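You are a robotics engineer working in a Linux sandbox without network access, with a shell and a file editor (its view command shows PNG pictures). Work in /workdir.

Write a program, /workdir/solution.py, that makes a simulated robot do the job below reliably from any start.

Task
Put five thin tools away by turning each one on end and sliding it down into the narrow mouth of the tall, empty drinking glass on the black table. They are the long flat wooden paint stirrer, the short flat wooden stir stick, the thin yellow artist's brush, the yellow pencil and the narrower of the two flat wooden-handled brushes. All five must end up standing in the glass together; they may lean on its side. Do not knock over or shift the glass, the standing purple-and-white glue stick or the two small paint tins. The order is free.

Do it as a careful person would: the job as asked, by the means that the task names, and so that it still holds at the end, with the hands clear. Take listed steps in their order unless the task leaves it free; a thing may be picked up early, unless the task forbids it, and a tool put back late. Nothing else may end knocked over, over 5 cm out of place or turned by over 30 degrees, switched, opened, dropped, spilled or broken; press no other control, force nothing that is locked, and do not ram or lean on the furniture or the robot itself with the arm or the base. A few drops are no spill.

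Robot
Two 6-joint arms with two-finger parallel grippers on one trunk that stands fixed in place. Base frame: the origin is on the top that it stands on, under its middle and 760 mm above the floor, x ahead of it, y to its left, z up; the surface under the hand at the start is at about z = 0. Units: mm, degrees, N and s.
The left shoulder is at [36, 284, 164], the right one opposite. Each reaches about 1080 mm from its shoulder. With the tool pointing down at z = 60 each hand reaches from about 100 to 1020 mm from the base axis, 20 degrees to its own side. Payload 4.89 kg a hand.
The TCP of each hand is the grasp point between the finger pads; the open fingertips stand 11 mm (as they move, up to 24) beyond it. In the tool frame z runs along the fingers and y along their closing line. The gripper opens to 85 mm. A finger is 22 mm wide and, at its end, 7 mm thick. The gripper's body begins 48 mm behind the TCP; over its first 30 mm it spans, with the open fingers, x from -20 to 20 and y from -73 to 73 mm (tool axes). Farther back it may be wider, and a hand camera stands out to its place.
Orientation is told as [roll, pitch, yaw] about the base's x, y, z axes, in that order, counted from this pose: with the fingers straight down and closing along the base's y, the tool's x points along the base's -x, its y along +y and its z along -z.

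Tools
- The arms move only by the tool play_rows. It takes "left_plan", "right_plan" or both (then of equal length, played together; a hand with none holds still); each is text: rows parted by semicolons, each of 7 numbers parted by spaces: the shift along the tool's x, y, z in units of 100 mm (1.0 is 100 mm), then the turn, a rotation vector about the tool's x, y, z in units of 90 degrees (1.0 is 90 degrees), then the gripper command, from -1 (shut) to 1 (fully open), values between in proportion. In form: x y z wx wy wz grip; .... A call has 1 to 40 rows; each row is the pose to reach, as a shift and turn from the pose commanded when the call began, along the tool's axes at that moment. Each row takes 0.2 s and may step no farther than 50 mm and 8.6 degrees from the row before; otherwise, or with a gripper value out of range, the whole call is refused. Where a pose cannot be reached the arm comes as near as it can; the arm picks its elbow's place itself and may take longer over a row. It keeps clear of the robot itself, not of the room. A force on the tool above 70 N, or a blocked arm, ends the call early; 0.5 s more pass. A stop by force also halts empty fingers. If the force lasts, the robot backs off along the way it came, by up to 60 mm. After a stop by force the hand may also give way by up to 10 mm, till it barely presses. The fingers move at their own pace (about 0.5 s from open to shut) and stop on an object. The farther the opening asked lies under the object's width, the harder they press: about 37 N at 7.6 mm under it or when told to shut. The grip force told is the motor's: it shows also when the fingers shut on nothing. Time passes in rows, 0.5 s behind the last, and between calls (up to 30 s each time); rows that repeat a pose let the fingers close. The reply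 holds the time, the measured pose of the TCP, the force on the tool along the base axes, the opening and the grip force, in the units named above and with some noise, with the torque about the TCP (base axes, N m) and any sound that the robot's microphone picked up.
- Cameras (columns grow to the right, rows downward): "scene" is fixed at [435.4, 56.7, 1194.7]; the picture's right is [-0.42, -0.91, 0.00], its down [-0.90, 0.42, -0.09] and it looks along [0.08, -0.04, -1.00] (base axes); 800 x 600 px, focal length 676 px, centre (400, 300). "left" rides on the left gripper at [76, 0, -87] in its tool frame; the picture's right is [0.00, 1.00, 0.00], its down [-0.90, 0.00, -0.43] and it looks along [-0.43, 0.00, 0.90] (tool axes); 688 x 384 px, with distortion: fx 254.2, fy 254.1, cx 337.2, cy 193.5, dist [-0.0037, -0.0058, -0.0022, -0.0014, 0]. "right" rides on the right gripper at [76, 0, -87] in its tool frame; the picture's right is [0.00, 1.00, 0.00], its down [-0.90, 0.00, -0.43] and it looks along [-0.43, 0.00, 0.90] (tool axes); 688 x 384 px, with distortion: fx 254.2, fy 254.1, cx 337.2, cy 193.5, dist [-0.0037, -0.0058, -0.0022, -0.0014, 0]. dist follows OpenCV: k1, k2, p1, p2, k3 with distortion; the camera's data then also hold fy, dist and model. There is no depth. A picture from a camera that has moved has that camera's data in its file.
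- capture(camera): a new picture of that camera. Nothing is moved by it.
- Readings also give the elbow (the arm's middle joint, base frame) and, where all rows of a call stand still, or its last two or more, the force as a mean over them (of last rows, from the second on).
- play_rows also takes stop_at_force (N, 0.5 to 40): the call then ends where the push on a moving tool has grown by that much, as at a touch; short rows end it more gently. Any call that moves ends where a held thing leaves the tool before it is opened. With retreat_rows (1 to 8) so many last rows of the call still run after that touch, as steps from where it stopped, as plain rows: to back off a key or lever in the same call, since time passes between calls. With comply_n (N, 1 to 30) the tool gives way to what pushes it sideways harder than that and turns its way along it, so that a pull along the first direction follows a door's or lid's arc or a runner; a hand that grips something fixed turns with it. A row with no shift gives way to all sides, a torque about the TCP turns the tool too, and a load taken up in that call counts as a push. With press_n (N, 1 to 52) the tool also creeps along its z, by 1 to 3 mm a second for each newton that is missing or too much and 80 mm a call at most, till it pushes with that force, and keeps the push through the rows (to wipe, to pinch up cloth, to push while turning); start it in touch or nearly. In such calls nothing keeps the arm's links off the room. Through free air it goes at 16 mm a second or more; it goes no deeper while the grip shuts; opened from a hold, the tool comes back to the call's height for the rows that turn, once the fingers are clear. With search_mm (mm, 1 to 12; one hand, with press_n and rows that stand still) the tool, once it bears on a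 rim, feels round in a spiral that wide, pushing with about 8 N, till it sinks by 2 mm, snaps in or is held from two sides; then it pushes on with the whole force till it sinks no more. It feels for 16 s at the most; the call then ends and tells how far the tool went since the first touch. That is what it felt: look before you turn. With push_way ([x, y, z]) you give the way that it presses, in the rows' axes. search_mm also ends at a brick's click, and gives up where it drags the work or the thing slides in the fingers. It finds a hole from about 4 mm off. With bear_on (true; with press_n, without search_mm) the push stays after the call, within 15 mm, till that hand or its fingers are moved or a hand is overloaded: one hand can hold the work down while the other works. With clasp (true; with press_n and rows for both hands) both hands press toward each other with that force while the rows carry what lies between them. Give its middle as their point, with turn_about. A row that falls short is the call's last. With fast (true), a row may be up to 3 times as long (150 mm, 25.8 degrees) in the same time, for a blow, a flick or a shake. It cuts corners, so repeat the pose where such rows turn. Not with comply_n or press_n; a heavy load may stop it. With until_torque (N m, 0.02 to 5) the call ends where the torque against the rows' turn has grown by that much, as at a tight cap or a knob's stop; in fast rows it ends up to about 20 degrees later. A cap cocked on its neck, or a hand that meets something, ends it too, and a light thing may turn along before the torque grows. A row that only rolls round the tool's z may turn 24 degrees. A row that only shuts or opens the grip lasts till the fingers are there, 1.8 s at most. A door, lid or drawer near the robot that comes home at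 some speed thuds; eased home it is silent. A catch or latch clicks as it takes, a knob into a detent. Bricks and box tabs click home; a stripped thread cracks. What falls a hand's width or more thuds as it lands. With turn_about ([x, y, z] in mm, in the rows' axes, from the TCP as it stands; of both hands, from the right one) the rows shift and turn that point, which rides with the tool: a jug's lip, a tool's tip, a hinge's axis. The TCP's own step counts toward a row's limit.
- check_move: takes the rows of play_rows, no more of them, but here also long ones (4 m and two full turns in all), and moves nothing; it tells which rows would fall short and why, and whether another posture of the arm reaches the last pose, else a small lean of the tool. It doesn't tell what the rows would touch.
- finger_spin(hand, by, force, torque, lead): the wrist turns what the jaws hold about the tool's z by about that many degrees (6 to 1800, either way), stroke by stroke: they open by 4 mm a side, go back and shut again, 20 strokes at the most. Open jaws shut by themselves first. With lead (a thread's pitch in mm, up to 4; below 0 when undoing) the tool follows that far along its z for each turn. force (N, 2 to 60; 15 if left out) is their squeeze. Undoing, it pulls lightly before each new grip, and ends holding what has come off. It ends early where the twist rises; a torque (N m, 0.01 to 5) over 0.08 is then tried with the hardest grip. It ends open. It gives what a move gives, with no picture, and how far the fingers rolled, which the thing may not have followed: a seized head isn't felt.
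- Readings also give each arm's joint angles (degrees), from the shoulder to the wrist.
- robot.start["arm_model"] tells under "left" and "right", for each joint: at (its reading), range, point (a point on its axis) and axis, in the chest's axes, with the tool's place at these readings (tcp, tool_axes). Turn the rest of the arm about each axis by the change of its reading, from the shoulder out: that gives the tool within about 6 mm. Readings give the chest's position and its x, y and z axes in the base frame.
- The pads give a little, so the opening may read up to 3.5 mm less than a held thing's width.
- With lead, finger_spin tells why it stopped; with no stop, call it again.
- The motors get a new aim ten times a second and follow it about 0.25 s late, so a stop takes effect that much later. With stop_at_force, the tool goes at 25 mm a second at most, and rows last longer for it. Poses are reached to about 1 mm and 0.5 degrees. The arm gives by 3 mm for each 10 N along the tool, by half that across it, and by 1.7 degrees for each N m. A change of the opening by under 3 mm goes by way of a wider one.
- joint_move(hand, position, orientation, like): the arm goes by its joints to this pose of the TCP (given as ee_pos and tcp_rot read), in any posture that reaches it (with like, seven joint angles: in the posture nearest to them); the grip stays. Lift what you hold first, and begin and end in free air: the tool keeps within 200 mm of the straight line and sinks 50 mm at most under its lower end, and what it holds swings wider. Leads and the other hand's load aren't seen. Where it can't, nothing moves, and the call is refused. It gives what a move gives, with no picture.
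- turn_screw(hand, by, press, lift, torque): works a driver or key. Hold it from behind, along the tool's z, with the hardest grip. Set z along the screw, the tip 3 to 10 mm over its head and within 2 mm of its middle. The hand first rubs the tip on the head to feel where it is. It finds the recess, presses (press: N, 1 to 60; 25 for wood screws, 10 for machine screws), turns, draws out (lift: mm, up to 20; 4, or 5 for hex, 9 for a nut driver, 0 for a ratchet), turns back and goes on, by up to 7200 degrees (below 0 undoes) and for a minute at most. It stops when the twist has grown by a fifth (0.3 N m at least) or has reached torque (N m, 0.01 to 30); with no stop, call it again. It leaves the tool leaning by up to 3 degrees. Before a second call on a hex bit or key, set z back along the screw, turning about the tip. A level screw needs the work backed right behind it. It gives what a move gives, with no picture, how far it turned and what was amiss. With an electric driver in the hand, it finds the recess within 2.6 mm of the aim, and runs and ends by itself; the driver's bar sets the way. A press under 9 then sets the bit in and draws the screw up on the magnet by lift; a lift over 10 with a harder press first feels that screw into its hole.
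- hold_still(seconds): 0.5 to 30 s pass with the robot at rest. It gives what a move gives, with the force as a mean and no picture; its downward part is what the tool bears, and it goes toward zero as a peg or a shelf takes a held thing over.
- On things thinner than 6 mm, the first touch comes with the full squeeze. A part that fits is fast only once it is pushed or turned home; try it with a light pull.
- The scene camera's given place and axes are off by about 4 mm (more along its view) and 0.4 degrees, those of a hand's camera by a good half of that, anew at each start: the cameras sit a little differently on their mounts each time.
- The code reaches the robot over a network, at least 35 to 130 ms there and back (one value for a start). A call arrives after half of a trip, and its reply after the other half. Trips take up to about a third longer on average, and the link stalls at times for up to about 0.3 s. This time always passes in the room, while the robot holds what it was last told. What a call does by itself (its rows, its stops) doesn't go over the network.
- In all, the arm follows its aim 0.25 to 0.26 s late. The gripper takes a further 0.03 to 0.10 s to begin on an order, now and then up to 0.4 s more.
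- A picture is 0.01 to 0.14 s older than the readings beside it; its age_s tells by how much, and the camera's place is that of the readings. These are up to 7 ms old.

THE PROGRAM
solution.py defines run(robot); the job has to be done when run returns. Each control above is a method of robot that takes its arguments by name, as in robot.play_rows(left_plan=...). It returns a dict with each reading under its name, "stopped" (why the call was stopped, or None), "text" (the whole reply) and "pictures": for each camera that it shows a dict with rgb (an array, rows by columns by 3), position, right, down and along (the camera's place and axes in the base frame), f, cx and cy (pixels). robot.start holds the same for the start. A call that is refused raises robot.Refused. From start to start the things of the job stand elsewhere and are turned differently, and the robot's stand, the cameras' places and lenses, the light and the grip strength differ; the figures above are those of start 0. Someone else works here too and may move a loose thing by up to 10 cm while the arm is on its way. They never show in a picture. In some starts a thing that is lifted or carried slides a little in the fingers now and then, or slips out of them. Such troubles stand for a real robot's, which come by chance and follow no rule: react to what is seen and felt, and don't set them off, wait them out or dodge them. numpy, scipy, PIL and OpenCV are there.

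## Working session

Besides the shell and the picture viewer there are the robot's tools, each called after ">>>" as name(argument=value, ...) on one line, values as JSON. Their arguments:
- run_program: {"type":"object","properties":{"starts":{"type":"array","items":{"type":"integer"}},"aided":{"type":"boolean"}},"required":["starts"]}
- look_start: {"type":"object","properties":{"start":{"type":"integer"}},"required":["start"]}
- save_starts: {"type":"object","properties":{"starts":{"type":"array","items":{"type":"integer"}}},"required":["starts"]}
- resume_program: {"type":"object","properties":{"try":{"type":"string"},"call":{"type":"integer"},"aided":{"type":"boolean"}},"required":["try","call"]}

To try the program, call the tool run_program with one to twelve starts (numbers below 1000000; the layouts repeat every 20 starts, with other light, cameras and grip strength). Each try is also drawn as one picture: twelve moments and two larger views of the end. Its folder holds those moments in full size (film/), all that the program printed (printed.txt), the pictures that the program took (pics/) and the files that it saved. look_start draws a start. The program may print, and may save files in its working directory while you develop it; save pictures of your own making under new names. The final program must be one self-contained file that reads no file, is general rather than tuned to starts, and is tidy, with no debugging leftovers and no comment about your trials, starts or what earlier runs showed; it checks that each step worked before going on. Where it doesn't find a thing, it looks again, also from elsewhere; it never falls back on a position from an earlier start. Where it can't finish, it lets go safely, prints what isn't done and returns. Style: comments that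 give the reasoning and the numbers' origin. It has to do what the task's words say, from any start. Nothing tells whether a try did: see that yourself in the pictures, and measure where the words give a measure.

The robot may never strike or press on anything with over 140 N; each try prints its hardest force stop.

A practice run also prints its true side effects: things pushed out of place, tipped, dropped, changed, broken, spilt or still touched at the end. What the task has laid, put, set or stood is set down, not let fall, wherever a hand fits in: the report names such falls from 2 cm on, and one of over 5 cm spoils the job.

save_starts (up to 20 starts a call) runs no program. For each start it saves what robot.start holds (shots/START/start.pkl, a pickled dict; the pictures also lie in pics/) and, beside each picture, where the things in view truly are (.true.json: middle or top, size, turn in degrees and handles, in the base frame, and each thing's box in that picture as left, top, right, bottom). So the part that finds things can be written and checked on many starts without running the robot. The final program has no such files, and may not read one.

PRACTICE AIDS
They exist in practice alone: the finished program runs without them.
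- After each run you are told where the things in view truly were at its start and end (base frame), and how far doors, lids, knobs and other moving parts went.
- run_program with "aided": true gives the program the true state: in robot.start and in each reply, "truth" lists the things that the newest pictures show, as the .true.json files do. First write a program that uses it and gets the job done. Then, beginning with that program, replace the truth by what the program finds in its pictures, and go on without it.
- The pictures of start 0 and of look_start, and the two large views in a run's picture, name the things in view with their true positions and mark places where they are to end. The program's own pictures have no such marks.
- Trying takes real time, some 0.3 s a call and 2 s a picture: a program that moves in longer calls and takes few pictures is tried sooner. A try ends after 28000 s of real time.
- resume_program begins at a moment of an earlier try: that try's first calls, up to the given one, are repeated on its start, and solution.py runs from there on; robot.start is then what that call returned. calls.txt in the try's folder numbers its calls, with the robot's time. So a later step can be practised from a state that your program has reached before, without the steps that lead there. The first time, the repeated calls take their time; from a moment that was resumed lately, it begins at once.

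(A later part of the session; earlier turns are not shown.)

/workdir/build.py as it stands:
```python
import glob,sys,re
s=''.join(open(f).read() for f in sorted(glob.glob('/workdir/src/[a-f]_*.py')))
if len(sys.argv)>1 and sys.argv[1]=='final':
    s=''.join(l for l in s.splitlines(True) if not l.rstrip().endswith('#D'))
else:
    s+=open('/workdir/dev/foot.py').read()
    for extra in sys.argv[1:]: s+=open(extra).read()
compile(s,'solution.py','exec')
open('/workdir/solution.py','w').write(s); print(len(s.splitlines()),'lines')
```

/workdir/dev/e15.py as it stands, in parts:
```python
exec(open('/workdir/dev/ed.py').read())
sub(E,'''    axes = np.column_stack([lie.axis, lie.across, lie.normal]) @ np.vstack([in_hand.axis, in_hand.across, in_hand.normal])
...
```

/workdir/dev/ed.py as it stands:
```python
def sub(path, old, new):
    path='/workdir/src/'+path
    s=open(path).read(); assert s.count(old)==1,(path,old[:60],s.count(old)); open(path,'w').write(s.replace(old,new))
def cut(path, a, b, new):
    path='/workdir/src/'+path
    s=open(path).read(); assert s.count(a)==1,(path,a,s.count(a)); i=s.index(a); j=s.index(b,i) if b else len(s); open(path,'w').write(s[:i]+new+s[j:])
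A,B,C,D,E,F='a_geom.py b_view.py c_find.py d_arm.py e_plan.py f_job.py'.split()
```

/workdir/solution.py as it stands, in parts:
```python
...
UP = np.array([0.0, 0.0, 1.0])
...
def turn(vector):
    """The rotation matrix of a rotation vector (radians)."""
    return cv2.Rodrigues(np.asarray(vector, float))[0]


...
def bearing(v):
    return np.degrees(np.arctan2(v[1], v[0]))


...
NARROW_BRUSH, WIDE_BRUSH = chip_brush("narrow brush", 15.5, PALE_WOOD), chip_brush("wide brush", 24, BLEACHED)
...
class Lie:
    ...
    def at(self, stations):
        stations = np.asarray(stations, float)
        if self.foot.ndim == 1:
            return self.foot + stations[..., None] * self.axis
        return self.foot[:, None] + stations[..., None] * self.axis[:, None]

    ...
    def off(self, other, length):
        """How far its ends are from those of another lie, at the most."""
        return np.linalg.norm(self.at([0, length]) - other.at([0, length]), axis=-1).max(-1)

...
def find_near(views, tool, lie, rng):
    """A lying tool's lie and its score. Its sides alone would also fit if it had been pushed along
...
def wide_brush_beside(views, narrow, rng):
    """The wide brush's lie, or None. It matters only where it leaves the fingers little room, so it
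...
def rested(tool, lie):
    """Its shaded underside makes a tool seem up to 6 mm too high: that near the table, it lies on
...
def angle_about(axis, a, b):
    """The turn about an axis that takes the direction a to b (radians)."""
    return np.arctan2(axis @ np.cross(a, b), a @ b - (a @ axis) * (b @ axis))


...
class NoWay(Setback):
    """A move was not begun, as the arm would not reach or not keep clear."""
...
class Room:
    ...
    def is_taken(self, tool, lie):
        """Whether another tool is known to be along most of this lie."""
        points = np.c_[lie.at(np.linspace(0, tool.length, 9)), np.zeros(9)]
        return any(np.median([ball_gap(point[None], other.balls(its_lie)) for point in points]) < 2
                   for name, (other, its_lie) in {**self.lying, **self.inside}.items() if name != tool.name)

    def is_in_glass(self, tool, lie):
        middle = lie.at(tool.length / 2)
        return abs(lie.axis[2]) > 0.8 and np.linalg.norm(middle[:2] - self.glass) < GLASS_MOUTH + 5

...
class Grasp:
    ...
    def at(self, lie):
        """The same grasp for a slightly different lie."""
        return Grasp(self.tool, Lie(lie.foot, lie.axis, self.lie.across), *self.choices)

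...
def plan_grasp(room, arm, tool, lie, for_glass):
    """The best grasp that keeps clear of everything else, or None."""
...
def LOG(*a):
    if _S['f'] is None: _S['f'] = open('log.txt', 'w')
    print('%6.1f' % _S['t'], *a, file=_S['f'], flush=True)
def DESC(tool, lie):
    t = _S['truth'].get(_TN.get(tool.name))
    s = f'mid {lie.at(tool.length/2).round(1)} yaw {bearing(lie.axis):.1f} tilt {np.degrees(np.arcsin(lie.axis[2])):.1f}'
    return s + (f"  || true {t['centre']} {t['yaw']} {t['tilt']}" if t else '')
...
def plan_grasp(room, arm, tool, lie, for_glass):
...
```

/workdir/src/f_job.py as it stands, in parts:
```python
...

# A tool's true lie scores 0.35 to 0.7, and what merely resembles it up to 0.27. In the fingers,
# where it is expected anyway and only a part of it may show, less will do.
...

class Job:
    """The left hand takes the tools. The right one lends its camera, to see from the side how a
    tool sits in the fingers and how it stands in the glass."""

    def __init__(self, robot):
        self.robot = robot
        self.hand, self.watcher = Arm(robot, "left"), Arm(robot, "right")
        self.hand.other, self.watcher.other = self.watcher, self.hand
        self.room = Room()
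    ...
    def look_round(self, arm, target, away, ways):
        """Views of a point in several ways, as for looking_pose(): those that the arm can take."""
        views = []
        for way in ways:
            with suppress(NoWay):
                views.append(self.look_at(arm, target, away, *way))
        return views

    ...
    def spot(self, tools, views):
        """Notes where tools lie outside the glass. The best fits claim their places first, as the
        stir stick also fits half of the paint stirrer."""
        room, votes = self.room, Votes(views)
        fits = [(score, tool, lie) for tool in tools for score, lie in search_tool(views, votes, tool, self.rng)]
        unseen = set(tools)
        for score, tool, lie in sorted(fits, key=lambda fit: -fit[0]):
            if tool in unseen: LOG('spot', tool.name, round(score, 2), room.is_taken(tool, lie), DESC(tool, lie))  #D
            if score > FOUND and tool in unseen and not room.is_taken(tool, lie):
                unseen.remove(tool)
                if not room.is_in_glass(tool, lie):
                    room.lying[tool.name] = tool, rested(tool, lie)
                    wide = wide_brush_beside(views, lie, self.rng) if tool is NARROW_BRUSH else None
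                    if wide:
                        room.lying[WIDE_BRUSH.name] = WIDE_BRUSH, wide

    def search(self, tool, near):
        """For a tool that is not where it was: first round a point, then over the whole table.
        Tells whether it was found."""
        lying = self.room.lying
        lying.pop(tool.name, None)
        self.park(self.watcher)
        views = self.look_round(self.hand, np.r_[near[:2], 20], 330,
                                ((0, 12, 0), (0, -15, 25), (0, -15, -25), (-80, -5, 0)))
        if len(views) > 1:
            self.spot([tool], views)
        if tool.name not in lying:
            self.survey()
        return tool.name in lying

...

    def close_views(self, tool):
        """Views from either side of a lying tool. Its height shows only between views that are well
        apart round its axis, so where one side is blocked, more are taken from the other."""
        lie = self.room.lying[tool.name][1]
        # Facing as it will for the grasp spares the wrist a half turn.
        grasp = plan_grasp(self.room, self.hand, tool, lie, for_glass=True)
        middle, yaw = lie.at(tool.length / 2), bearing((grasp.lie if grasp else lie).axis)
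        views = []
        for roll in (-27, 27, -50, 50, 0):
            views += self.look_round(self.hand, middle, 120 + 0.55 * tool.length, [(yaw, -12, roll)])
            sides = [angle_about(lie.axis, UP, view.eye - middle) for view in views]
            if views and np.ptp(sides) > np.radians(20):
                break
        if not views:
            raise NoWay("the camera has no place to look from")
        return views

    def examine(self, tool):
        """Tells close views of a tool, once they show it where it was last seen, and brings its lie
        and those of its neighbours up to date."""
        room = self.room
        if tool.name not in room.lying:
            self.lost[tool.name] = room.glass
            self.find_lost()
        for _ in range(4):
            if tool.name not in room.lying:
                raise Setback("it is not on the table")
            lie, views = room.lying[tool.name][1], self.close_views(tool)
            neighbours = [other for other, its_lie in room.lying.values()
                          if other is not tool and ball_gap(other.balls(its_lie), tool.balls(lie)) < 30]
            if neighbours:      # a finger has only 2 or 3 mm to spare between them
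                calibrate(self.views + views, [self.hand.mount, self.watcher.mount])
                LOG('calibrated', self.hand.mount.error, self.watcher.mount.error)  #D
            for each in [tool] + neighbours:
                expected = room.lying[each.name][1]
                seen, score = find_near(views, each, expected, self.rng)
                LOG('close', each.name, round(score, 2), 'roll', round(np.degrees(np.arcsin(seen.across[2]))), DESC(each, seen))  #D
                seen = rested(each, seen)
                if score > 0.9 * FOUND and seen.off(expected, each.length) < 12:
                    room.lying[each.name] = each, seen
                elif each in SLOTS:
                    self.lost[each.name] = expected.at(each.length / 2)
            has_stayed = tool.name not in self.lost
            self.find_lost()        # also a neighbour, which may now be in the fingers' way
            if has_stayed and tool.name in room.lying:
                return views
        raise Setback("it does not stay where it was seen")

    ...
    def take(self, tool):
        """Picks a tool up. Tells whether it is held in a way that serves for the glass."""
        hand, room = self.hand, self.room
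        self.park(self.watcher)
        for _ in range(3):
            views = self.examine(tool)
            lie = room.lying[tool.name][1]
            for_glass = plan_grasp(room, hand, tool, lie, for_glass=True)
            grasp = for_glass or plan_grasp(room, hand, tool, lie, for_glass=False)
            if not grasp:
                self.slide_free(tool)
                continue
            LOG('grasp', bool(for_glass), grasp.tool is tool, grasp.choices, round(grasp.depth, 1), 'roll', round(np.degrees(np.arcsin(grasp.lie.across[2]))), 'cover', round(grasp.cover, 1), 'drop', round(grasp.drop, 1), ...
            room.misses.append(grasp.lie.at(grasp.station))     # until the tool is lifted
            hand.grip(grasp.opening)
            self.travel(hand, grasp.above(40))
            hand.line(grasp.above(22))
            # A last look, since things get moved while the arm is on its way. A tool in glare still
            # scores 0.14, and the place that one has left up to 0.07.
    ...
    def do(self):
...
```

```bash
cd /workdir; cat > /tmp/e5.py <<'EOF'
exec(open('/workdir/dev/ed.py').read())
cut(F,"# A tool's true lie scores","class Job:",'''# A tool's true lie scores 0.35 to 0.7, and what merely resembles it up to 0.3; pale wood on the
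# white cloth may be as faint as that. In the fingers, where a tool is expected anyway and only a
# part of it may show, less will do.
FOUND, FAINT, CONFIRMED = 0.32, 0.26, 0.22


''')
cut(F,"            if score > FOUND and tool in unseen and not room.is_taken(tool, lie):","    def search(self",'''            is_faint = FAINT < score <= FOUND and lie.at(tool.length / 2)[2] < 15
            if (score > FOUND or is_faint) and tool in unseen and not room.is_taken(tool, lie):
                unseen.remove(tool)
                if not room.is_in_glass(tool, lie) and (not is_faint or self.look_closely(tool, lie)):
                    room.lying[tool.name] = tool, rested(tool, lie)
                    wide = wide_brush_beside(views, lie, self.rng) if tool is NARROW_BRUSH else None
                    if wide:
                        room.lying[WIDE_BRUSH.name] = WIDE_BRUSH, wide

    def close_views(self, tool, lie):
        """Views from either side of a lying tool. Its height shows only between views that are well
        apart round its axis, so where one side is blocked, more are taken from the other."""
        # Facing as it will for the grasp spares the wrist a half turn.
        grasp = plan_grasp(self.room, self.hand, tool, lie, for_glass=True)
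        middle, yaw = lie.at(tool.length / 2), bearing((grasp.lie if grasp else lie).axis)
        views = []
        for roll in (-27, 27, -50, 50, 0):
            views += self.look_round(self.hand, middle, 120 + 0.55 * tool.length, [(yaw, -12, roll)])
            sides = [angle_about(lie.axis, UP, view.eye - middle) for view in views]
            if views and np.ptp(sides) > np.radians(20):
                break
        return views

    def confirm(self, views, tool, lie):
        """The tool's lie if close views show it within 12 mm of this one, else None."""
        seen, score = find_near(views, tool, lie, self.rng) if views else (lie, 0)
        LOG('close', tool.name, round(score, 2), 'roll', round(np.degrees(np.arcsin(seen.across[2]))), DESC(tool, seen))  #D
        seen = rested(tool, seen)
        return seen if score > 0.9 * FOUND and seen.off(lie, tool.length) < 12 else None

''')
sub(F,'''                if not room.is_in_glass(tool, lie) and (not is_faint or self.look_closely(tool, lie)):
                    room.lying[tool.name] = tool, rested(tool, lie)
''','''                lie = rested(tool, lie)
                if is_faint:
                    lie = self.confirm(self.close_views(tool, lie), tool, lie)
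                if lie and not room.is_in_glass(tool, lie):
                    room.lying[tool.name] = tool, lie
''')
s=open('/workdir/src/f_job.py').read()
i=s.index('    def close_views(self, tool):'); j=s.index('    def examine(self, tool):')
open('/workdir/src/f_job.py','w').write(s[:i]+s[j:])
sub(F,'''            lie, views = room.lying[tool.name][1], self.close_views(tool)
''','''            lie = room.lying[tool.name][1]
            views = self.close_views(tool, lie)
            if not views:
                raise NoWay("the camera has no place to look from")
''')
cut(F,"                seen, score = find_near(views, each, expected, self.rng)","                    room.lying[each.name] = each, seen",'''                seen = self.confirm(views, each, expected)
                if seen:
''')
EOF
python3 /tmp/e5.py; python3 build.py final; python3 dev/lint.py; sed -n '/def spot/,/def find_glass/p;/def examine/,/def slide_free/p' solution.py; grep -n " 1076\.\| 1077\.\| 1078\.\| 1075\." runs/018_start112/calls.txt; printf 'def run(robot):\n    pass\n' > solution.py
```

```text
1815 lines
undefined top self
undefined top lie
unused global run
unused def run
    def spot(self, tools, views):
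        """Notes where tools lie outside the glass. The best fits claim their places first, as the
        stir stick also fits half of the paint stirrer."""
        room, votes = self.room, Votes(views)
        fits = [(score, tool, lie) for tool in tools for score, lie in search_tool(views, votes, tool, self.rng)]
        unseen = set(tools)
        for score, tool, lie in sorted(fits, key=lambda fit: -fit[0]):
            is_faint = FAINT < score <= FOUND and lie.at(tool.length / 2)[2] < 15
            if (score > FOUND or is_faint) and tool in unseen and not room.is_taken(tool, lie):
                unseen.remove(tool)
                lie = rested(tool, lie)
                if is_faint:
                    lie = self.confirm(self.close_views(tool, lie), tool, lie)
                if lie and not room.is_in_glass(tool, lie):
                    room.lying[tool.name] = tool, lie
                    wide = wide_brush_beside(views, lie, self.rng) if tool is NARROW_BRUSH else None
                    if wide:
                        room.lying[WIDE_BRUSH.name] = WIDE_BRUSH, wide

    def close_views(self, tool, lie):
        """Views from either side of a lying tool. Its height shows only between views that are well
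        apart round its axis, so where one side is blocked, more are taken from the other."""
        # Facing as it will for the grasp spares the wrist a half turn.
        grasp = plan_grasp(self.room, self.hand, tool, lie, for_glass=True)
        middle, yaw = lie.at(tool.length / 2), bearing((grasp.lie if grasp else lie).axis)
        views = []
        for roll in (-27, 27, -50, 50, 0):
            views += self.look_round(self.hand, middle, 120 + 0.55 * tool.length, [(yaw, -12, roll)])
            sides = [angle_about(lie.axis, UP, view.eye - middle) for view in views]
            if views and np.ptp(sides) > np.radians(20):
                break
        return views

    def confirm(self, views, tool, lie):
        """The tool's lie if close views show it within 12 mm of this one, else None."""
        seen, score = find_near(views, tool, lie, self.rng) if views else (lie, 0)
        seen = rested(tool, seen)
        return seen if score > 0.9 * FOUND and seen.off(lie, tool.length) < 12 else None

    def search(self, tool, near):
        """For a tool that is not where it was: first round a point, then over the whole table.
        Tells whether it was found."""
        lying = self.room.lying
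        lying.pop(tool.name, None)
        self.park(self.watcher)
        views = self.look_round(self.hand, np.r_[near[:2], 20], 330,
                                ((0, 12, 0), (0, -15, 25), (0, -15, -25), (-80, -5, 0)))
        if len(views) > 1:
            self.spot([tool], views)
        if tool.name not in lying:
            self.survey()
        return tool.name in lying

    def find_lost(self):
        """Looks for each tool that has fallen or gone: on the table, or else in the glass."""
        while self.lost:
            name, near = self.lost.popitem()
            if not self.search(TOOLS[name], near):
                self.look_into_glass(TOOLS[name])
        self.room.doubts = []

    def find_glass(self, arm, places):
    def examine(self, tool):
        """Tells close views of a tool, once they show it where it was last seen, and brings its lie
        and those of its neighbours up to date."""
        room = self.room
        if tool.name not in room.lying:
            self.lost[tool.name] = room.glass
            self.find_lost()
        for _ in range(4):
            if tool.name not in room.lying:
                raise Setback("it is not on the table")
            lie = room.lying[tool.name][1]
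            views = self.close_views(tool, lie)
            if not views:
                raise NoWay("the camera has no place to look from")
            neighbours = [other for other, its_lie in room.lying.values()
                          if other is not tool and ball_gap(other.balls(its_lie), tool.balls(lie)) < 30]
            if neighbours:      # a finger has only 2 or 3 mm to spare between them
                calibrate(self.views + views, [self.hand.mount, self.watcher.mount])
            for each in [tool] + neighbours:
                expected = room.lying[each.name][1]
                seen = self.confirm(views, each, expected)
                if seen:
                    room.lying[each.name] = each, seen
                elif each in SLOTS:
                    self.lost[each.name] = expected.at(each.length / 2)
            has_stayed = tool.name not in self.lost
            self.find_lost()        # also a neighbour, which may now be in the fingers' way
            if has_stayed and tool.name in room.lying:
                return views
        raise Setback("it does not stay where it was seen")

    def slide_free(self, tool):
429:429 1075.5 s play_rows
430:430 1076.8 s play_rows
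431:431 1078.0 s play_rows
```

>>> resume_program(try="018_start112", call=431)

```text
start 112: the program ran to its end; ended at 1077 s after 0 calls; force stops 1, the hardest at 77 N; side effects: pencil on the floor; jar of brushes was pushed out of place; stir paddle was dropped, not set down; picture: runs/019_start112/film.png
truly, at the start (base frame, mm): wooden paint paddle middle [500.0, 180.0, 74.0], turned -90.0 degrees; tall glass middle [596.0, 106.0, 75.0], turned 90.0 degrees; round display stand middle [604.0, -216.0, 34.0], turned -90.0 degrees; yellow artist brush middle [375.0, -214.0, 42.0], turned 0.0 degrees; pencil middle [733.0, 153.0, 4.0], turned 74.0 degrees; narrow chip brush middle [382.0, -238.0, 46.0], turned -6.0 degrees; wooden stir stick middle [830.0, 0.0, 73.0], turned -90.0 degrees; glue stick middle [963.0, -9.0, 49.0], turned -26.0 degrees; brown jar lid middle [661.0, -190.0, 185.0], turned -89.0 degrees; silver glitter paint flip lid middle [589.0, -138.0, 159.0], turned to -0.0 degrees (shut 0.0, open 150.0); gold paint flip lid middle [611.0, -272.0, 159.0], turned to -0.0 degrees (shut 0.0, open 150.0); gold glitter paint flip lid middle [565.0, -107.0, 159.0], turned to -0.0 degrees (shut 0.0, open 150.0); black bottle cap middle [589.0, -138.0, 148.0], turned -76.0 degrees; pearl paint flip lid middle [585.0, -318.0, 159.0], turned to -0.0 degrees (shut 0.0, open 150.0); black bottle cap middle [611.0, -272.0, 148.0], turned -98.0 degrees; black bottle cap middle [565.0, -107.0, 148.0], turned -93.0 degrees
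truly, at the end (base frame, mm): wooden paint paddle middle [611.0, 178.0, 3.0], turned -145.0 degrees; tall glass middle [613.0, 130.0, 77.0], turned 151.0 degrees; round display stand middle [604.0, -216.0, 34.0], turned -90.0 degrees; yellow artist brush middle [778.0, 64.0, 4.0], turned 55.0 degrees; pencil middle [878.0, 798.0, -756.0], turned 86.0 degrees; narrow chip brush middle [609.0, 126.0, 109.0], turned -151.0 degrees; wooden stir stick middle [617.0, 143.0, 91.0], turned -173.0 degrees; glue stick middle [963.0, -9.0, 49.0], turned -26.0 degrees; small enamel tin middle [830.0, -2.0, 36.0], turned -90.0 degrees; glitter paint cup middle [685.0, 350.0, 22.0], turned -90.0 degrees; gold paint cup middle [585.0, 320.0, 22.0], turned -90.0 degrees; small enamel tin middle [500.0, 180.0, 36.0], turned -90.0 degrees; gold glitter paint bottle middle [565.0, -107.0, 107.0], turned -93.0 degrees; silver glitter paint bottle middle [589.0, -138.0, 107.0], turned -76.0 degrees; black bottle cap middle [565.0, -107.0, 148.0], turned -93.0 degrees; gold glitter paint flip lid middle [565.0, -107.0, 159.0], turned to -0.0 degrees (shut 0.0, open 150.0)
truly, parts that move: silver glitter paint flip lid turns from 0 (shut) to 150 (open) degrees: -0 at the start, -0 to -0 on the way, -0 at the end; gold paint flip lid turns from 0 (shut) to 150 (open) degrees: -0 at the start, -0 to -0 on the way, -0 at the end; gold glitter paint flip lid turns from 0 (shut) to 150 (open) degrees: -0 at the start, -0 to -0 on the way, -0 at the end; pearl paint flip lid turns from 0 (shut) to 150 (open) degrees: -0 at the start, -0 to -0 on the way, -0 at the end; silver paint flip lid turns from 0 (shut) to 150 (open) degrees: -0 at the start, -0 to -0 on the way, -0 at the end
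```

```bash
cd /workdir; python3 - <<'EOF'
import glob,re
TN={'stir stick': 'wooden stir stick', 'paint stirrer': 'wooden paint paddle', 'pencil': 'pencil', "artist's brush": 'yellow artist brush', 'narrow brush': 'narrow chip brush'}
for f in sorted(glob.glob('runs/01[5-8]*/log.txt')):
    last={}; pend=None
    for l in open(f):
        m=re.search(r'TRUE (.*?) (\[.*?\]) (\S+) (\S+) (\[.*\])',l)
        if m:
            if pend and m[1]==pend[0]:
                print(f.split('/')[-2],pend[0],'from',pend[1],'to',m[2],m[5]); pend=None
            last[m[1]]=m[2]+m[5]
        m=re.search(r'INJECT (.*) (hover|entry)',l)
        if m: pend=(TN[m[1]],last[TN[m[1]]])
EOF
```

```text
015_start101 wooden stir stick from [794.0, 38.0, 156.0][147.0, 166.0] to [757.0, 46.0, 1.0] [0.0, 2.0]
015_start101 yellow artist brush from [515.0, -75.0, 275.0][200.0, 349.0] to [542.0, -92.0, 112.0] [58.0, 166.0]
015_start103 wooden stir stick from [790.0, 33.0, 172.0][158.0, 186.0] to [787.0, 52.0, 1.0] [0.0, 2.0]
015_start103 narrow chip brush from [373.0, -61.0, 72.0][65.0, 80.0] to [375.0, -62.0, 5.0] [0.0, 10.0]
015_start104 wooden stir stick from [736.0, 49.0, 207.0][173.0, 241.0] to [752.0, 58.0, 1.0] [0.0, 2.0]
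015_start104 narrow chip brush from [524.0, 41.0, 189.0][111.0, 267.0] to [549.0, 26.0, 4.0] [0.0, 8.0]
015_start108 wooden stir stick from [657.0, 150.0, 219.0][165.0, 273.0] to [732.0, 220.0, 1.0] [0.0, 2.0]
015_start108 narrow chip brush from [443.0, 44.0, 174.0][138.0, 210.0] to [438.0, 43.0, 5.0] [1.0, 10.0]
015_start116 wooden stir stick from [801.0, 44.0, 154.0][147.0, 161.0] to [743.0, 80.0, 1.0] [0.0, 2.0]
015_start116 narrow chip brush from [451.0, -2.0, 140.0][105.0, 174.0] to [433.0, 45.0, 5.0] [1.0, 9.0]
015_start119 wooden stir stick from [805.0, 39.0, 149.0][142.0, 156.0] to [737.0, 38.0, 1.0] [0.0, 2.0]
015_start119 narrow chip brush from [492.0, -4.0, 172.0][117.0, 227.0] to [499.0, -5.0, 18.0] [-1.0, 37.0]
017_start111 narrow chip brush from [550.0, 66.0, 228.0][136.0, 320.0] to [596.0, 40.0, 4.0] [0.0, 8.0]
017_start112 yellow artist brush from [573.0, 44.0, 289.0][200.0, 378.0] to [673.0, -11.0, 4.0] [-2.0, 9.0]
017_start112 pencil from [686.0, 127.0, 310.0][242.0, 378.0] to [937.0, 298.0, -743.0] [-757.0, -728.0]
017_start112 wooden paint paddle from [571.0, 125.0, 312.0][191.0, 433.0] to [525.0, 17.0, 39.0] [-2.0, 81.0]
017_start113 narrow chip brush from [599.0, 48.0, 282.0][186.0, 378.0] to [509.0, 59.0, 5.0] [0.0, 11.0]
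017_start113 yellow artist brush from [578.0, 20.0, 284.0][195.0, 373.0] to [644.0, 40.0, 4.0] [-2.0, 9.0]
017_start113 pencil from [635.0, 96.0, 363.0][277.0, 449.0] to [624.0, 84.0, 98.0] [14.0, 183.0]
017_start115 wooden stir stick from [608.0, 43.0, 237.0][162.0, 312.0] to [586.0, 55.0, 85.0] [14.0, 157.0]
017_start115 yellow artist brush from [565.0, 9.0, 301.0][211.0, 390.0] to [642.0, -16.0, 4.0] [-2.0, 9.0]
017_start115 wooden paint paddle from [557.0, 62.0, 347.0][222.0, 473.0] to [619.0, 126.0, 5.0] [0.0, 10.0]
017_start117 wooden stir stick from [607.0, 55.0, 236.0][161.0, 311.0] to [591.0, 64.0, 88.0] [14.0, 161.0]
017_start117 pencil from [661.0, 79.0, 302.0][239.0, 365.0] to [778.0, 165.0, 4.0] [-2.0, 9.0]
017_start117 wooden paint paddle from [539.0, 104.0, 267.0][156.0, 377.0] to [628.0, 114.0, 3.0] [0.0, 5.0]
017_start118 narrow chip brush from [609.0, 137.0, 260.0][162.0, 357.0] to [673.0, 24.0, 9.0] [-1.0, 19.0]
017_start118 yellow artist brush from [597.0, 114.0, 307.0][217.0, 396.0] to [562.0, 91.0, 4.0] [-2.0, 9.0]
017_start118 pencil from [641.0, 195.0, 359.0][273.0, 445.0] to [674.0, 463.0, -689.0] [-719.0, -660.0]
018_start107 wooden stir stick from [662.0, 169.0, 238.0][163.0, 314.0] to [791.0, 256.0, 6.0] [0.0, 13.0]
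018_start107 yellow artist brush from [586.0, 100.0, 283.0][196.0, 371.0] to [692.0, 55.0, 4.0] [-4.0, 12.0]
018_start107 pencil from [669.0, 205.0, 282.0][222.0, 342.0] to [932.0, 655.0, -756.0] [-762.0, -751.0]
018_start111 narrow chip brush from [549.0, 66.0, 220.0][127.0, 312.0] to [644.0, 33.0, 4.0] [-1.0, 9.0]
018_start111 pencil from [602.0, 141.0, 319.0][233.0, 405.0] to [594.0, 162.0, 5.0] [-1.0, 11.0]
018_start111 wooden paint paddle from [559.0, 133.0, 345.0][220.0, 470.0] to [562.0, 133.0, 138.0] [14.0, 262.0]
018_start112 yellow artist brush from [574.0, 43.0, 293.0][203.0, 382.0] to [695.0, -23.0, 4.0] [-3.0, 10.0]
018_start112 pencil from [683.0, 128.0, 310.0][243.0, 378.0] to [873.0, 397.0, -754.0] [-761.0, -748.0]
018_start112 wooden paint paddle from [557.0, 136.0, 257.0][141.0, 372.0] to [669.0, 198.0, 2.0] [0.0, 4.0]
018_start114 wooden stir stick from [649.0, 61.0, 235.0][178.0, 291.0] to [749.0, 116.0, 1.0] [0.0, 2.0]
018_start114 narrow chip brush from [580.0, 107.0, 273.0][176.0, 370.0] to [569.0, 113.0, 122.0] [28.0, 215.0]
018_start114 pencil from [650.0, 184.0, 184.0][111.0, 257.0] to [755.0, 154.0, 4.0] [-1.0, 9.0]
```

```bash
cd /workdir && ls && python3 build.py final && python3 dev/lint.py; wc -l solution.py; ls runs | tail -20
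```

```text
build.py
cache
dev
final_016.py
lg.sh
pics
runs
sec.sh
shots
solution.py
src
src_007
src_014
src_016
start0
tab.py
1815 lines
undefined top self
undefined top lie
unused global run
unused def run
1815 solution.py
015_start108
015_start116
015_start119
016_start200
016_start202
016_start205
016_start206
016_start209
016_start210
017_start111
017_start112
017_start113
017_start115
017_start117
017_start118
018_start107
018_start111
018_start112
018_start114
019_start112
```

```bash
cd /workdir && sed -n 1,420p solution.py
```

```text
from contextlib import suppress
from functools import partial
from itertools import product

import cv2
import numpy as np
from scipy import ndimage
from scipy.optimize import least_squares
from scipy.spatial.distance import cdist
from scipy.spatial.transform import Rotation

# ---------------------------------------------------------------- geometry
# Lengths are in mm, in the base frame unless a comment says "tool frame". A pose of a hand is
# (position, 3x3 matrix whose columns are the tool's axes).

UP = np.array([0.0, 0.0, 1.0])
HAND_DOWN = np.diag([-1.0, 1.0, -1.0])      # the tool's axes at roll = pitch = yaw = 0


def unit(v):
    v = np.asarray(v, float)
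    return v / np.maximum(np.linalg.norm(v, axis=-1, keepdims=True), 1e-9)


def turn(vector):
    """The rotation matrix of a rotation vector (radians)."""
    return cv2.Rodrigues(np.asarray(vector, float))[0]


def turn_between(a, b):
    """The rotation vector, in the axes a, that takes the axes a to the axes b."""
    return Rotation.from_matrix(a.T @ b).as_rotvec()


def heading(degrees):
    return np.array([np.cos(np.radians(degrees)), np.sin(np.radians(degrees)), 0.0 * degrees])


def bearing(v):
    return np.degrees(np.arctan2(v[1], v[0]))


def hand_axes(yaw, lift=0.0):
    """Fingers down, then raised by `lift` degrees toward the heading `yaw`; the camera trails."""
    return turn(UP * np.radians(yaw)) @ turn([0, -np.radians(lift), 0]) @ HAND_DOWN


def ramp(x, zero, one):
    """A soft threshold: 0 at `zero`, 1 at `one`."""
    return np.clip((x - zero) / (one - zero), 0, 1)


def ball_gap(a, b):
    """The least gap between two sets of balls, each as rows of x, y, z and radius."""
    return float(np.min(cdist(a[:, :3], b[:, :3]) - a[:, 3:] - b[:, 3], initial=999))


def fingertip(opening):
    """How far the fingertips stand beyond the TCP: 11 mm when open, 24 mm when shut, as they
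    swing on parallel links 57 mm long."""
    return min(24.0, np.sqrt(57.1 ** 2 - (opening / 2 - 4.9) ** 2) - 32.0)


# ---------------------------------------------------------------- pictures

class Mount:
    """Where a hand camera sits, in the tool frame: as given, plus what calibrate() finds."""

    PLACE = np.array([75.7, 0.0, -87.0])
    AXES = np.column_stack([[0, 1, 0], unit([-0.902, 0, -0.431]), unit([-0.431, 0, 0.902])])

    def __init__(self):
        self.adjust(np.zeros(6))

    def adjust(self, error):
        """error: a shift, and a turn in mm at 200 mm, so that both weigh alike in a fit."""
        self.error = np.array(error)
        self.place = self.PLACE + error[:3]
        self.axes = self.AXES @ turn(error[3:] / 200)


class View:
    """A hand camera's picture without its distortion, with the hand's pose when it was taken."""

    def __init__(self, picture, hand_pose, opening, mount):
        self.hand_pose, self.mount = hand_pose, mount
        # The given centre counts from the picture's corner, OpenCV from the first pixel's middle.
        self.lens = np.array([[picture["f"], 0, picture["cx"] - 0.5],
                              [0, picture.get("fy", picture["f"]), picture["cy"] - 0.5], [0, 0, 1]])
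        height, width = picture["rgb"].shape[:2]
        maps = cv2.initUndistortRectifyMap(self.lens, np.asarray(picture.get("dist", np.zeros(5)), float),
                                           None, self.lens, (width, height), cv2.CV_32FC1)
        self.rgb = cv2.remap(np.asarray(picture["rgb"], np.uint8)[..., :3], *maps, cv2.INTER_CUBIC,
                             borderMode=cv2.BORDER_REPLICATE)
        # The root of the brightness shows the black table's things as well as the white cloth's.
        self.grey = np.sqrt(self.rgb.mean(2, dtype=np.float32) / 255)
        self.seen = self._unhidden(opening)
        self.blurred, self.sift = {}, None

    @property
    def eye(self):
        return self.hand_pose[0] + self.hand_pose[1] @ self.mount.place

    @property
    def axes(self):
        return self.hand_pose[1] @ self.mount.axes

    def project(self, points):
        """Pixels and depths of points."""
        rays = (points - self.eye) @ (self.axes @ self.lens.T)
        depth = np.maximum(rays[..., 2], 1.0)
        return rays[..., :2] / depth[..., None], depth

    def _unhidden(self, opening):
        """1 where the room shows, 0 on the hand's own fingers, links and palm."""
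        seen = np.zeros(self.grey.shape, np.uint8)
        seen[2:-2, 2:-2] = 1
        half, tip = opening / 2, fingertip(opening)
        # Each part is the hull of (half width in x, y, z) in the tool frame, 2 mm too large.
        parts = ([(12, half - 1, tip + 2), (12, half + 9, tip + 2), (12, half + 17, tip - 10),
                  (12, half - 1, tip - 40), (14, half + 22, tip - 40)],
                 [(20, half + 1, tip - 36), (13, half + 28, tip - 36), (20, half / 2 + 2, -45), (16, 76, -50)],
                 [(14, 0, -52), (14, 40, -52), (14, 0, -58), (14, 40, -58)])
        for part in parts:
            for side in (-1, 1):
                corners = np.array([(s * x, side * y, z) for x, y, z in part for s in (-1, 1)])
                pixels = self.project(self.hand_pose[0] + corners @ self.hand_pose[1].T)[0]
                cv2.fillConvexPoly(seen, cv2.convexHull(np.round(pixels).astype(np.int32)), 0)
        return seen.astype(np.float32)

    def sample(self, image, pixels):
        """Values of an image at pixels of any shape (..., 2); 0 outside of it."""
        flat = pixels.reshape(-1, 2).astype(np.float32)
        padded = np.zeros((-(-len(flat) // 1024) * 1024, 2), np.float32)
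        padded[:len(flat)] = np.clip(flat, -9, 9999)
        values = cv2.remap(image, padded.reshape(-1, 1024, 2), None, cv2.INTER_LINEAR)
        return values.reshape(len(padded), -1)[:len(flat)].reshape(pixels.shape[:-1] + image.shape[2:])

    def colours(self, blur):
        """Per pixel: grey, warmth (yellow against blue), redness (red against green), how far
        it is burnt out, and whether it is seen."""
        if blur not in self.blurred:
            rgb = cv2.GaussianBlur(self.rgb.astype(np.float32), (0, 0), blur)
            total = rgb.sum(2) + 30      # 30 keeps the grain of dark pixels from counting as colour
            tint = np.dstack([rgb @ np.float32([1, 1, -2]), rgb @ np.float32([1, -1, 0])]) / total[..., None]
            # The camera's colour cast is what the black table and the fingers show.
            dark = (total > 70) & (total < 230) & (np.abs(tint[..., 0]) < 0.13)
            if dark.any():
                tint -= np.median(tint[dark], axis=0)
            self.blurred[blur] = np.dstack([np.sqrt(rgb.mean(2) / 255), tint, ramp(rgb[..., 1], 235, 250),
                                            self.seen]).astype(np.float32)
        return self.blurred[blur]

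    def features(self):
        """SIFT features: their rays in the camera's axes, and their descriptors."""
        if self.sift is None:
            sift = cv2.SIFT_create(contrastThreshold=0.015, enable_precise_upscale=True)
            points, descriptors = sift.detectAndCompute((self.grey * 255).astype(np.uint8),
                                                        self.seen.astype(np.uint8))
            sharp = [i for i, p in enumerate(points) if p.size < 8]
            pixels = np.array([points[i].pt + (1,) for i in sharp]).reshape(-1, 3)
            self.sift = pixels @ np.linalg.inv(self.lens).T, descriptors[sharp] if sharp else None
        return self.sift


def calibrate(views, mounts):
    """Finds how the hand cameras sit on their mounts (off by about 2 mm and 0.2 degrees): the
    rays to a feature that two pictures share have to meet."""
    pairs = []
    for i, a in enumerate(views):
        for b in views[:i]:
            (rays_a, of_a), (rays_b, of_b) = a.features(), b.features()
            if min(len(rays_a), len(rays_b)) < 2 or np.linalg.norm(a.eye - b.eye) < 30:
                continue
            good = [m for m, n in cv2.BFMatcher().knnMatch(of_a, of_b, k=2) if m.distance < 0.8 * n.distance]
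            if good:
                pairs.append((a, b, rays_a[[m.queryIdx for m in good]], rays_b[[m.trainIdx for m in good]]))
    if not pairs:
        return

    def misses(errors):
        """Sampson's distances, in pixels."""
        for mount, error in zip(mounts, errors.reshape(-1, 6)):
            mount.adjust(error)
        out = []
        for a, b, rays_a, rays_b in pairs:
            base, in_a, in_b = unit(a.eye - b.eye), rays_a @ a.axes.T, rays_b @ b.axes.T
            line_a, line_b = np.cross(base, in_a), np.cross(base, in_b)
            slope = np.hypot(np.linalg.norm(line_a @ b.axes[:, :2], axis=1),
                             np.linalg.norm(line_b @ a.axes[:, :2], axis=1))
            out.append(a.lens[0, 0] * np.sum(line_a * in_b, 1) / slope)
        return np.concatenate(out)

    errors = np.concatenate([mount.error for mount in mounts])
    for gate in (5.0, 1.5):     # the mounts' errors explain up to 5 px; true matches end within 1.5
        near = np.abs(misses(errors)) < gate
        errors = least_squares(lambda e: np.r_[misses(e)[near], 0.1 * e], errors,
                               loss="cauchy", f_scale=0.4).x
    misses(errors)      # leaves the mounts at the result


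class Grid:
    """Cells over the part of the table that the arms reach, indexed [x, y]."""

    def __init__(self, cell, low=(130, -480), high=(1180, 600)):
        self.cell, self.low = cell, np.array(low, float)
        self.shape = tuple(int(n) for n in (np.array(high) - self.low) // cell)
        self.xy = self.low + cell * np.moveaxis(np.indices(self.shape), 0, -1)

    def warp(self, view, image, z):
        """An image laid onto the level plane at the height z."""
        plane = np.column_stack([[0, self.cell, 0], [self.cell, 0, 0], np.r_[self.low, z] - view.eye])
        return cv2.warpPerspective(image, view.lens @ view.axes.T @ plane, self.shape[::-1],
                                   flags=cv2.INTER_LINEAR | cv2.WARP_INVERSE_MAP)

    def weight(self, view, z):
        """How much a view counts for each cell: not where it is hidden, and less beyond 450 mm,
        where a pixel covers 2 mm and more."""
        away = np.sum((self.xy - view.eye[:2]) ** 2, -1) + (z - view.eye[2]) ** 2
        ahead = (self.xy - view.eye[:2]) @ view.axes[:2, 2] + (z - view.eye[2]) * view.axes[2, 2] > 50
        return (self.warp(view, view.seen, z) * np.minimum(1, 450 ** 2 / away) ** 1.5 * ahead).astype(np.float32)


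# ---------------------------------------------------------------- finding things

def maximise(score, spread, rng, rounds=12, tries=160):
    """The cross-entropy method, starting at zero. score(steps, progress) rates many steps at once."""
    best, cover = np.zeros(len(spread)), np.diag(np.square(spread, dtype=float))
    for i in range(rounds):
        steps = rng.multivariate_normal(best, cover, tries, method="eigh")
        steps[0] = best
        elite = steps[np.argsort(-score(steps, i / (rounds - 1)))[:tries // 8]]
        cover = 0.3 * cover + 0.7 * (elite - best).T @ (elite - best) / len(elite)
        best = elite.mean(0)
    return best


# Upright round things: the radius and height of the rim that shows them, and the least score that
# counts as finding one, midway between what they give at worst and what anything else gives.
ROUND = {"stand": (170, 68, 0.25), "cup": (37, 45, 0.34), "tin": (36, 72, 0.25),
         "glue": (12, 97, 0.28), "glass": (30, 150, 0.2)}
# How many of them the table is known to hold.
EXPECTED = {"stand": 1, "tin": 2, "glue": 1}


def rim_peaks(views, kind):
    """Places where the edges in all views together lie on a level ring of a round thing's size,
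    best first, as (score, xy)."""
    radius, height, least = ROUND[kind]
    grid = Grid(2)
    edges, weights = 0, 1
    for view in views:
        grey = cv2.GaussianBlur(grid.warp(view, view.grey, height), (0, 0), 0.6)
        slope = (cv2.Sobel(grey, cv2.CV_32F, 0, 1) + 1j * cv2.Sobel(grey, cv2.CV_32F, 1, 0)) / 8
        weight = grid.weight(view, height)
        # Squared, a slope keeps its line but not its sign; 0.012 a cell is the table's own mottling.
        edges = edges + weight * slope ** 2 / (np.abs(slope) ** 2 + 0.012 ** 2)
        weights = weights + weight
    edges = (edges / weights).astype(np.complex64)
    reach = int(radius / grid.cell) + 4
    x, y = np.mgrid[-reach:reach + 1, -reach:reach + 1] * grid.cell
    ring = np.exp(-0.5 * ((np.hypot(x, y) - radius) / 2) ** 2)
    ring = ring / ring.sum() * np.exp(2j * np.arctan2(y, x))
    score = cv2.filter2D(edges.real, -1, ring.real) + cv2.filter2D(edges.imag, -1, ring.imag)
    peaks = np.argwhere((score == ndimage.maximum_filter(score, 25)) & (score > least))
    return sorted(((float(score[x, y]), grid.xy[x, y]) for x, y in peaks), key=lambda p: -p[0])


def find_round_things(views):
    """{kind: [xy, ...]}. Two things cannot share a place, so the plainer kinds are taken first:
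    a cup's rim also makes a ring of the glass's size higher up."""
    found = {kind: [] for kind in ROUND}
    for kind in ROUND:
        for _, xy in rim_peaks(views, kind):
            if all(np.linalg.norm(xy - other) > ROUND[kind][0] + ROUND[k][0] - 6
                   for k in ROUND for other in found[k]):
                found[kind].append(xy)
    return found


def rim_scores(views, centres):
    """For each view and each centre: how plainly the glass's rim shows there. It is a dark ring
    round the mouth, in which the wall mirrors the lighter room."""
    outward = heading(np.arange(0.0, 360, 4)).T
    middles = np.c_[centres, np.full(len(centres), GLASS_HEIGHT - 0.5)][:, None]
    scores = []
    for view in views:
        wall, ring = [view.sample(view.colours(0.6), view.project(middles + radius * outward)[0])
                      for radius in (GLASS_MOUTH, GLASS_MOUTH + 2)]
        darker = wall[..., 0] - ring[..., 0]
        scores.append(np.mean(wall[..., 4] * darker / (np.abs(darker) + 0.03), axis=-1))
    return np.array(scores)


def fit_glass(views, xy, rng):
    """The middle of the glass's mouth near a guess, and its score."""
    xy = xy + maximise(lambda steps, _: rim_scores(views, xy + steps).sum(0), [3, 3], rng, 7, 96)
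    return xy, float(rim_scores(views, xy[None]).mean())


# Colours as (warmth, its tolerance, redness, its tolerance, least grey), read off close pictures.
WOOD, PALE_WOOD = (0.16, 0.08, 0.035, 0.035, 0.5), (0.08, 0.06, 0.03, 0.03, 0.45)
YELLOW, ORANGE = (0.50, 0.25, 0.055, 0.04, 0.35), (0.50, 0.25, 0.13, 0.05, 0.35)
STEEL, BRASS = (-0.04, 0.07, 0.0, 0.03, 0.2), (0.11, 0.09, 0.04, 0.04, 0.35)
BRISTLE, RUBBER = (0.19, 0.09, 0.045, 0.035, 0.35), (0.10, 0.10, 0.13, 0.07, 0.35)
BLEACHED = (0.045, 0.05, 0.01, 0.025, 0.5)


def colour_match(colours, expected):
    """How well pixels of View.colours() fit a colour, 0 to 1. A burnt-out pixel may be any."""
    warmth, warmth_off, redness, redness_off, grey = np.moveaxis(np.asarray(expected, np.float32), -1, 0)
    off = ((colours[..., 1] - warmth) / warmth_off) ** 2 + ((colours[..., 2] - redness) / redness_off) ** 2
    return np.maximum(ramp(colours[..., 0], grey - 0.15, grey) / (1 + off ** 2 / 2), 0.5 * colours[..., 3])


class Tool:
    """A tool's shape. Stations count in mm from its foot, the end that goes into the glass first.
    outline: (station, half width); bands: (last station, colour); solid: the stations that may be
    gripped; thickness: None if round. `upended` is the same tool counted from its other end."""

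    def __init__(self, name, outline, bands, solid, thickness=None, reversible=False, upended=None):
        self.name, self.solid, self.flat = name, solid, thickness is not None
        self.outline, self.bands = np.array(outline, float), bands
        self.length = length = self.outline[-1, 0]
        self.thickness = thickness or 2 * self.outline[:, 1].max()
        self.may_stand = reversible or upended is None
        self.upended = upended or Tool(
            name, [(length - s, w) for s, w in outline[::-1]],
            [(length - s, colour) for s, (_, colour) in zip([0] + [end for end, _ in bands], bands)][::-1],
            (length - solid[1], length - solid[0]), thickness, reversible, self)
        # Where its edges are looked for: at both sides of 26 stations, and across each band's end.
        stations = np.linspace(3, length - 3, 26)
        ends = [(0, bands[0][1], -1)] + [(end, colour, 1) for end, colour in bands] \
            + [(end, after[1], -1) for (end, _), after in zip(bands, bands[1:])]
        edges = [(s, side, 0, self.colour(s), 0.75 / 52) for s in stations for side in (-1, 1)] \
            + [(s, side, way, colour, 0.25 / 3 / len(ends)) for s, colour, way in ends for side in (-0.3, 0, 0.3)]
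        self.stations, self.sides, self.ways, self.colours, self.weights = map(np.array, zip(*edges))

    def half_width(self, station):
        return np.interp(station, *self.outline.T)

    def colour(self, station):
        return next(colour for end, colour in self.bands if station <= end)

    def balls(self, lie):
        """Its body as rows of x, y, z and radius: along the axis and, if flat, out to both edges."""
        stations = np.linspace(2, self.length - 2, int(self.length / 3))
        half = self.half_width(stations)
        radius = np.minimum(half, self.thickness / 2)
        return np.vstack([np.c_[lie.at(stations) + side * (half - radius)[:, None] * lie.across, radius]
                          for side in ((-1, -0.5, 0, 0.5, 1) if self.flat else (0,))])


def lolly_outline(length, half):
    end = [(half * (1 - np.cos(a)), half * np.sin(a)) for a in np.radians([15, 40, 65, 90])]
    return [(0, end[0][1])] + end + [(length - s, w) for s, w in end[::-1]] + [(length, end[0][1])]


def chip_brush(name, half, wood):
    return Tool(name, [(0, 3), (2, 4.5), (6, 7.7), (15, 9.2), (35, 10.2), (55, 9.7), (75, 8.2), (90, 7.6),
                       (100, 8.2), (110, 0.65 * half), (120, half - 1), (128, half), (194, half)],
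                [(128, wood), (160, STEEL), (194, BRISTLE)], (10, 160), thickness=6)


# Sizes as measured in close pictures. Brushes stand on their handles, which spares the bristles.
STICK = Tool("stir stick", lolly_outline(150, 9), [(150, WOOD)], (6, 144), thickness=2, reversible=True)
PADDLE = Tool("paint stirrer", lolly_outline(250, 13), [(250, WOOD)], (10, 240), thickness=4, reversible=True)
PENCIL = Tool("pencil", [(0, 3.7), (24, 3.9), (160, 3.9), (172, 0.8)],
              [(10, RUBBER), (23.5, STEEL), (160, YELLOW), (172, WOOD)], (6, 160), reversible=True)
ARTIST_BRUSH = Tool("artist's brush", [(0, 1.4), (40, 3.0), (85, 4), (120, 4), (134, 3.6), (145, 3.3), (180, 4.4)],
                    [(134, ORANGE), (168, BRASS), (180, BRASS)], (50, 168))
NARROW_BRUSH, WIDE_BRUSH = chip_brush("narrow brush", 15.5, PALE_WOOD), chip_brush("wide brush", 24, BLEACHED)

# The glass: 150 mm tall, its floor 14 mm thick, the inner radius 28.5 mm at the mouth and 24 mm
# at the floor.
GLASS_HEIGHT, GLASS_FLOOR, GLASS_MOUTH, GLASS_WELL = 150.0, 14.0, 28.5, 24.0


class Lie:
    """How a tool lies (or many guesses at once): its foot, its axis from the foot up, and the way
    its width runs, which is level unless given."""

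    def __init__(self, foot, axis, across=None):
        self.foot, self.axis = np.asarray(foot, float), unit(axis)
        across = np.cross(UP + [1e-6, 0, 0], self.axis) if across is None else across
        self.across = unit(across - self.axis * np.sum(across * self.axis, -1, keepdims=True))
        self.normal = np.cross(self.axis, self.across)

    def at(self, stations):
        stations = np.asarray(stations, float)
        if self.foot.ndim == 1:
            return self.foot + stations[..., None] * self.axis
        return self.foot[:, None] + stations[..., None] * self.axis[:, None]

    def pick(self, i):
        return Lie(self.foot[i], self.axis[i], self.across[i])

    def off(self, other, length):
        """How far its ends are from those of another lie, at the most."""
        return np.linalg.norm(self.at([0, length]) - other.at([0, length]), axis=-1).max(-1)

    def upended(self, length):
        return Lie(self.at(length), -self.axis, -self.across)

    def stepped(self, steps, length):
        """Moved by steps of (along; foot across, foot normal; head across, head normal; roll in
        degrees)."""
        along, foot_a, foot_n, head_a, head_n, roll = np.moveaxis(steps[..., None], -2, 0)
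        foot = self.foot + along * self.axis + foot_a * self.across + foot_n * self.normal
        axis = length * self.axis + (head_a - foot_a) * self.across + (head_n - foot_n) * self.normal
        return Lie(foot, axis, np.cos(np.radians(roll)) * self.across + np.sin(np.radians(roll)) * self.normal)

    def out_of(self, pose):
        """From the tool frame of a hand at this pose to the base frame."""
        return Lie(pose[0] + pose[1] @ self.foot, pose[1] @ self.axis, pose[1] @ self.across)

    def into(self, pose):
        return self.out_of((-pose[1].T @ pose[0], pose[1].T))
```

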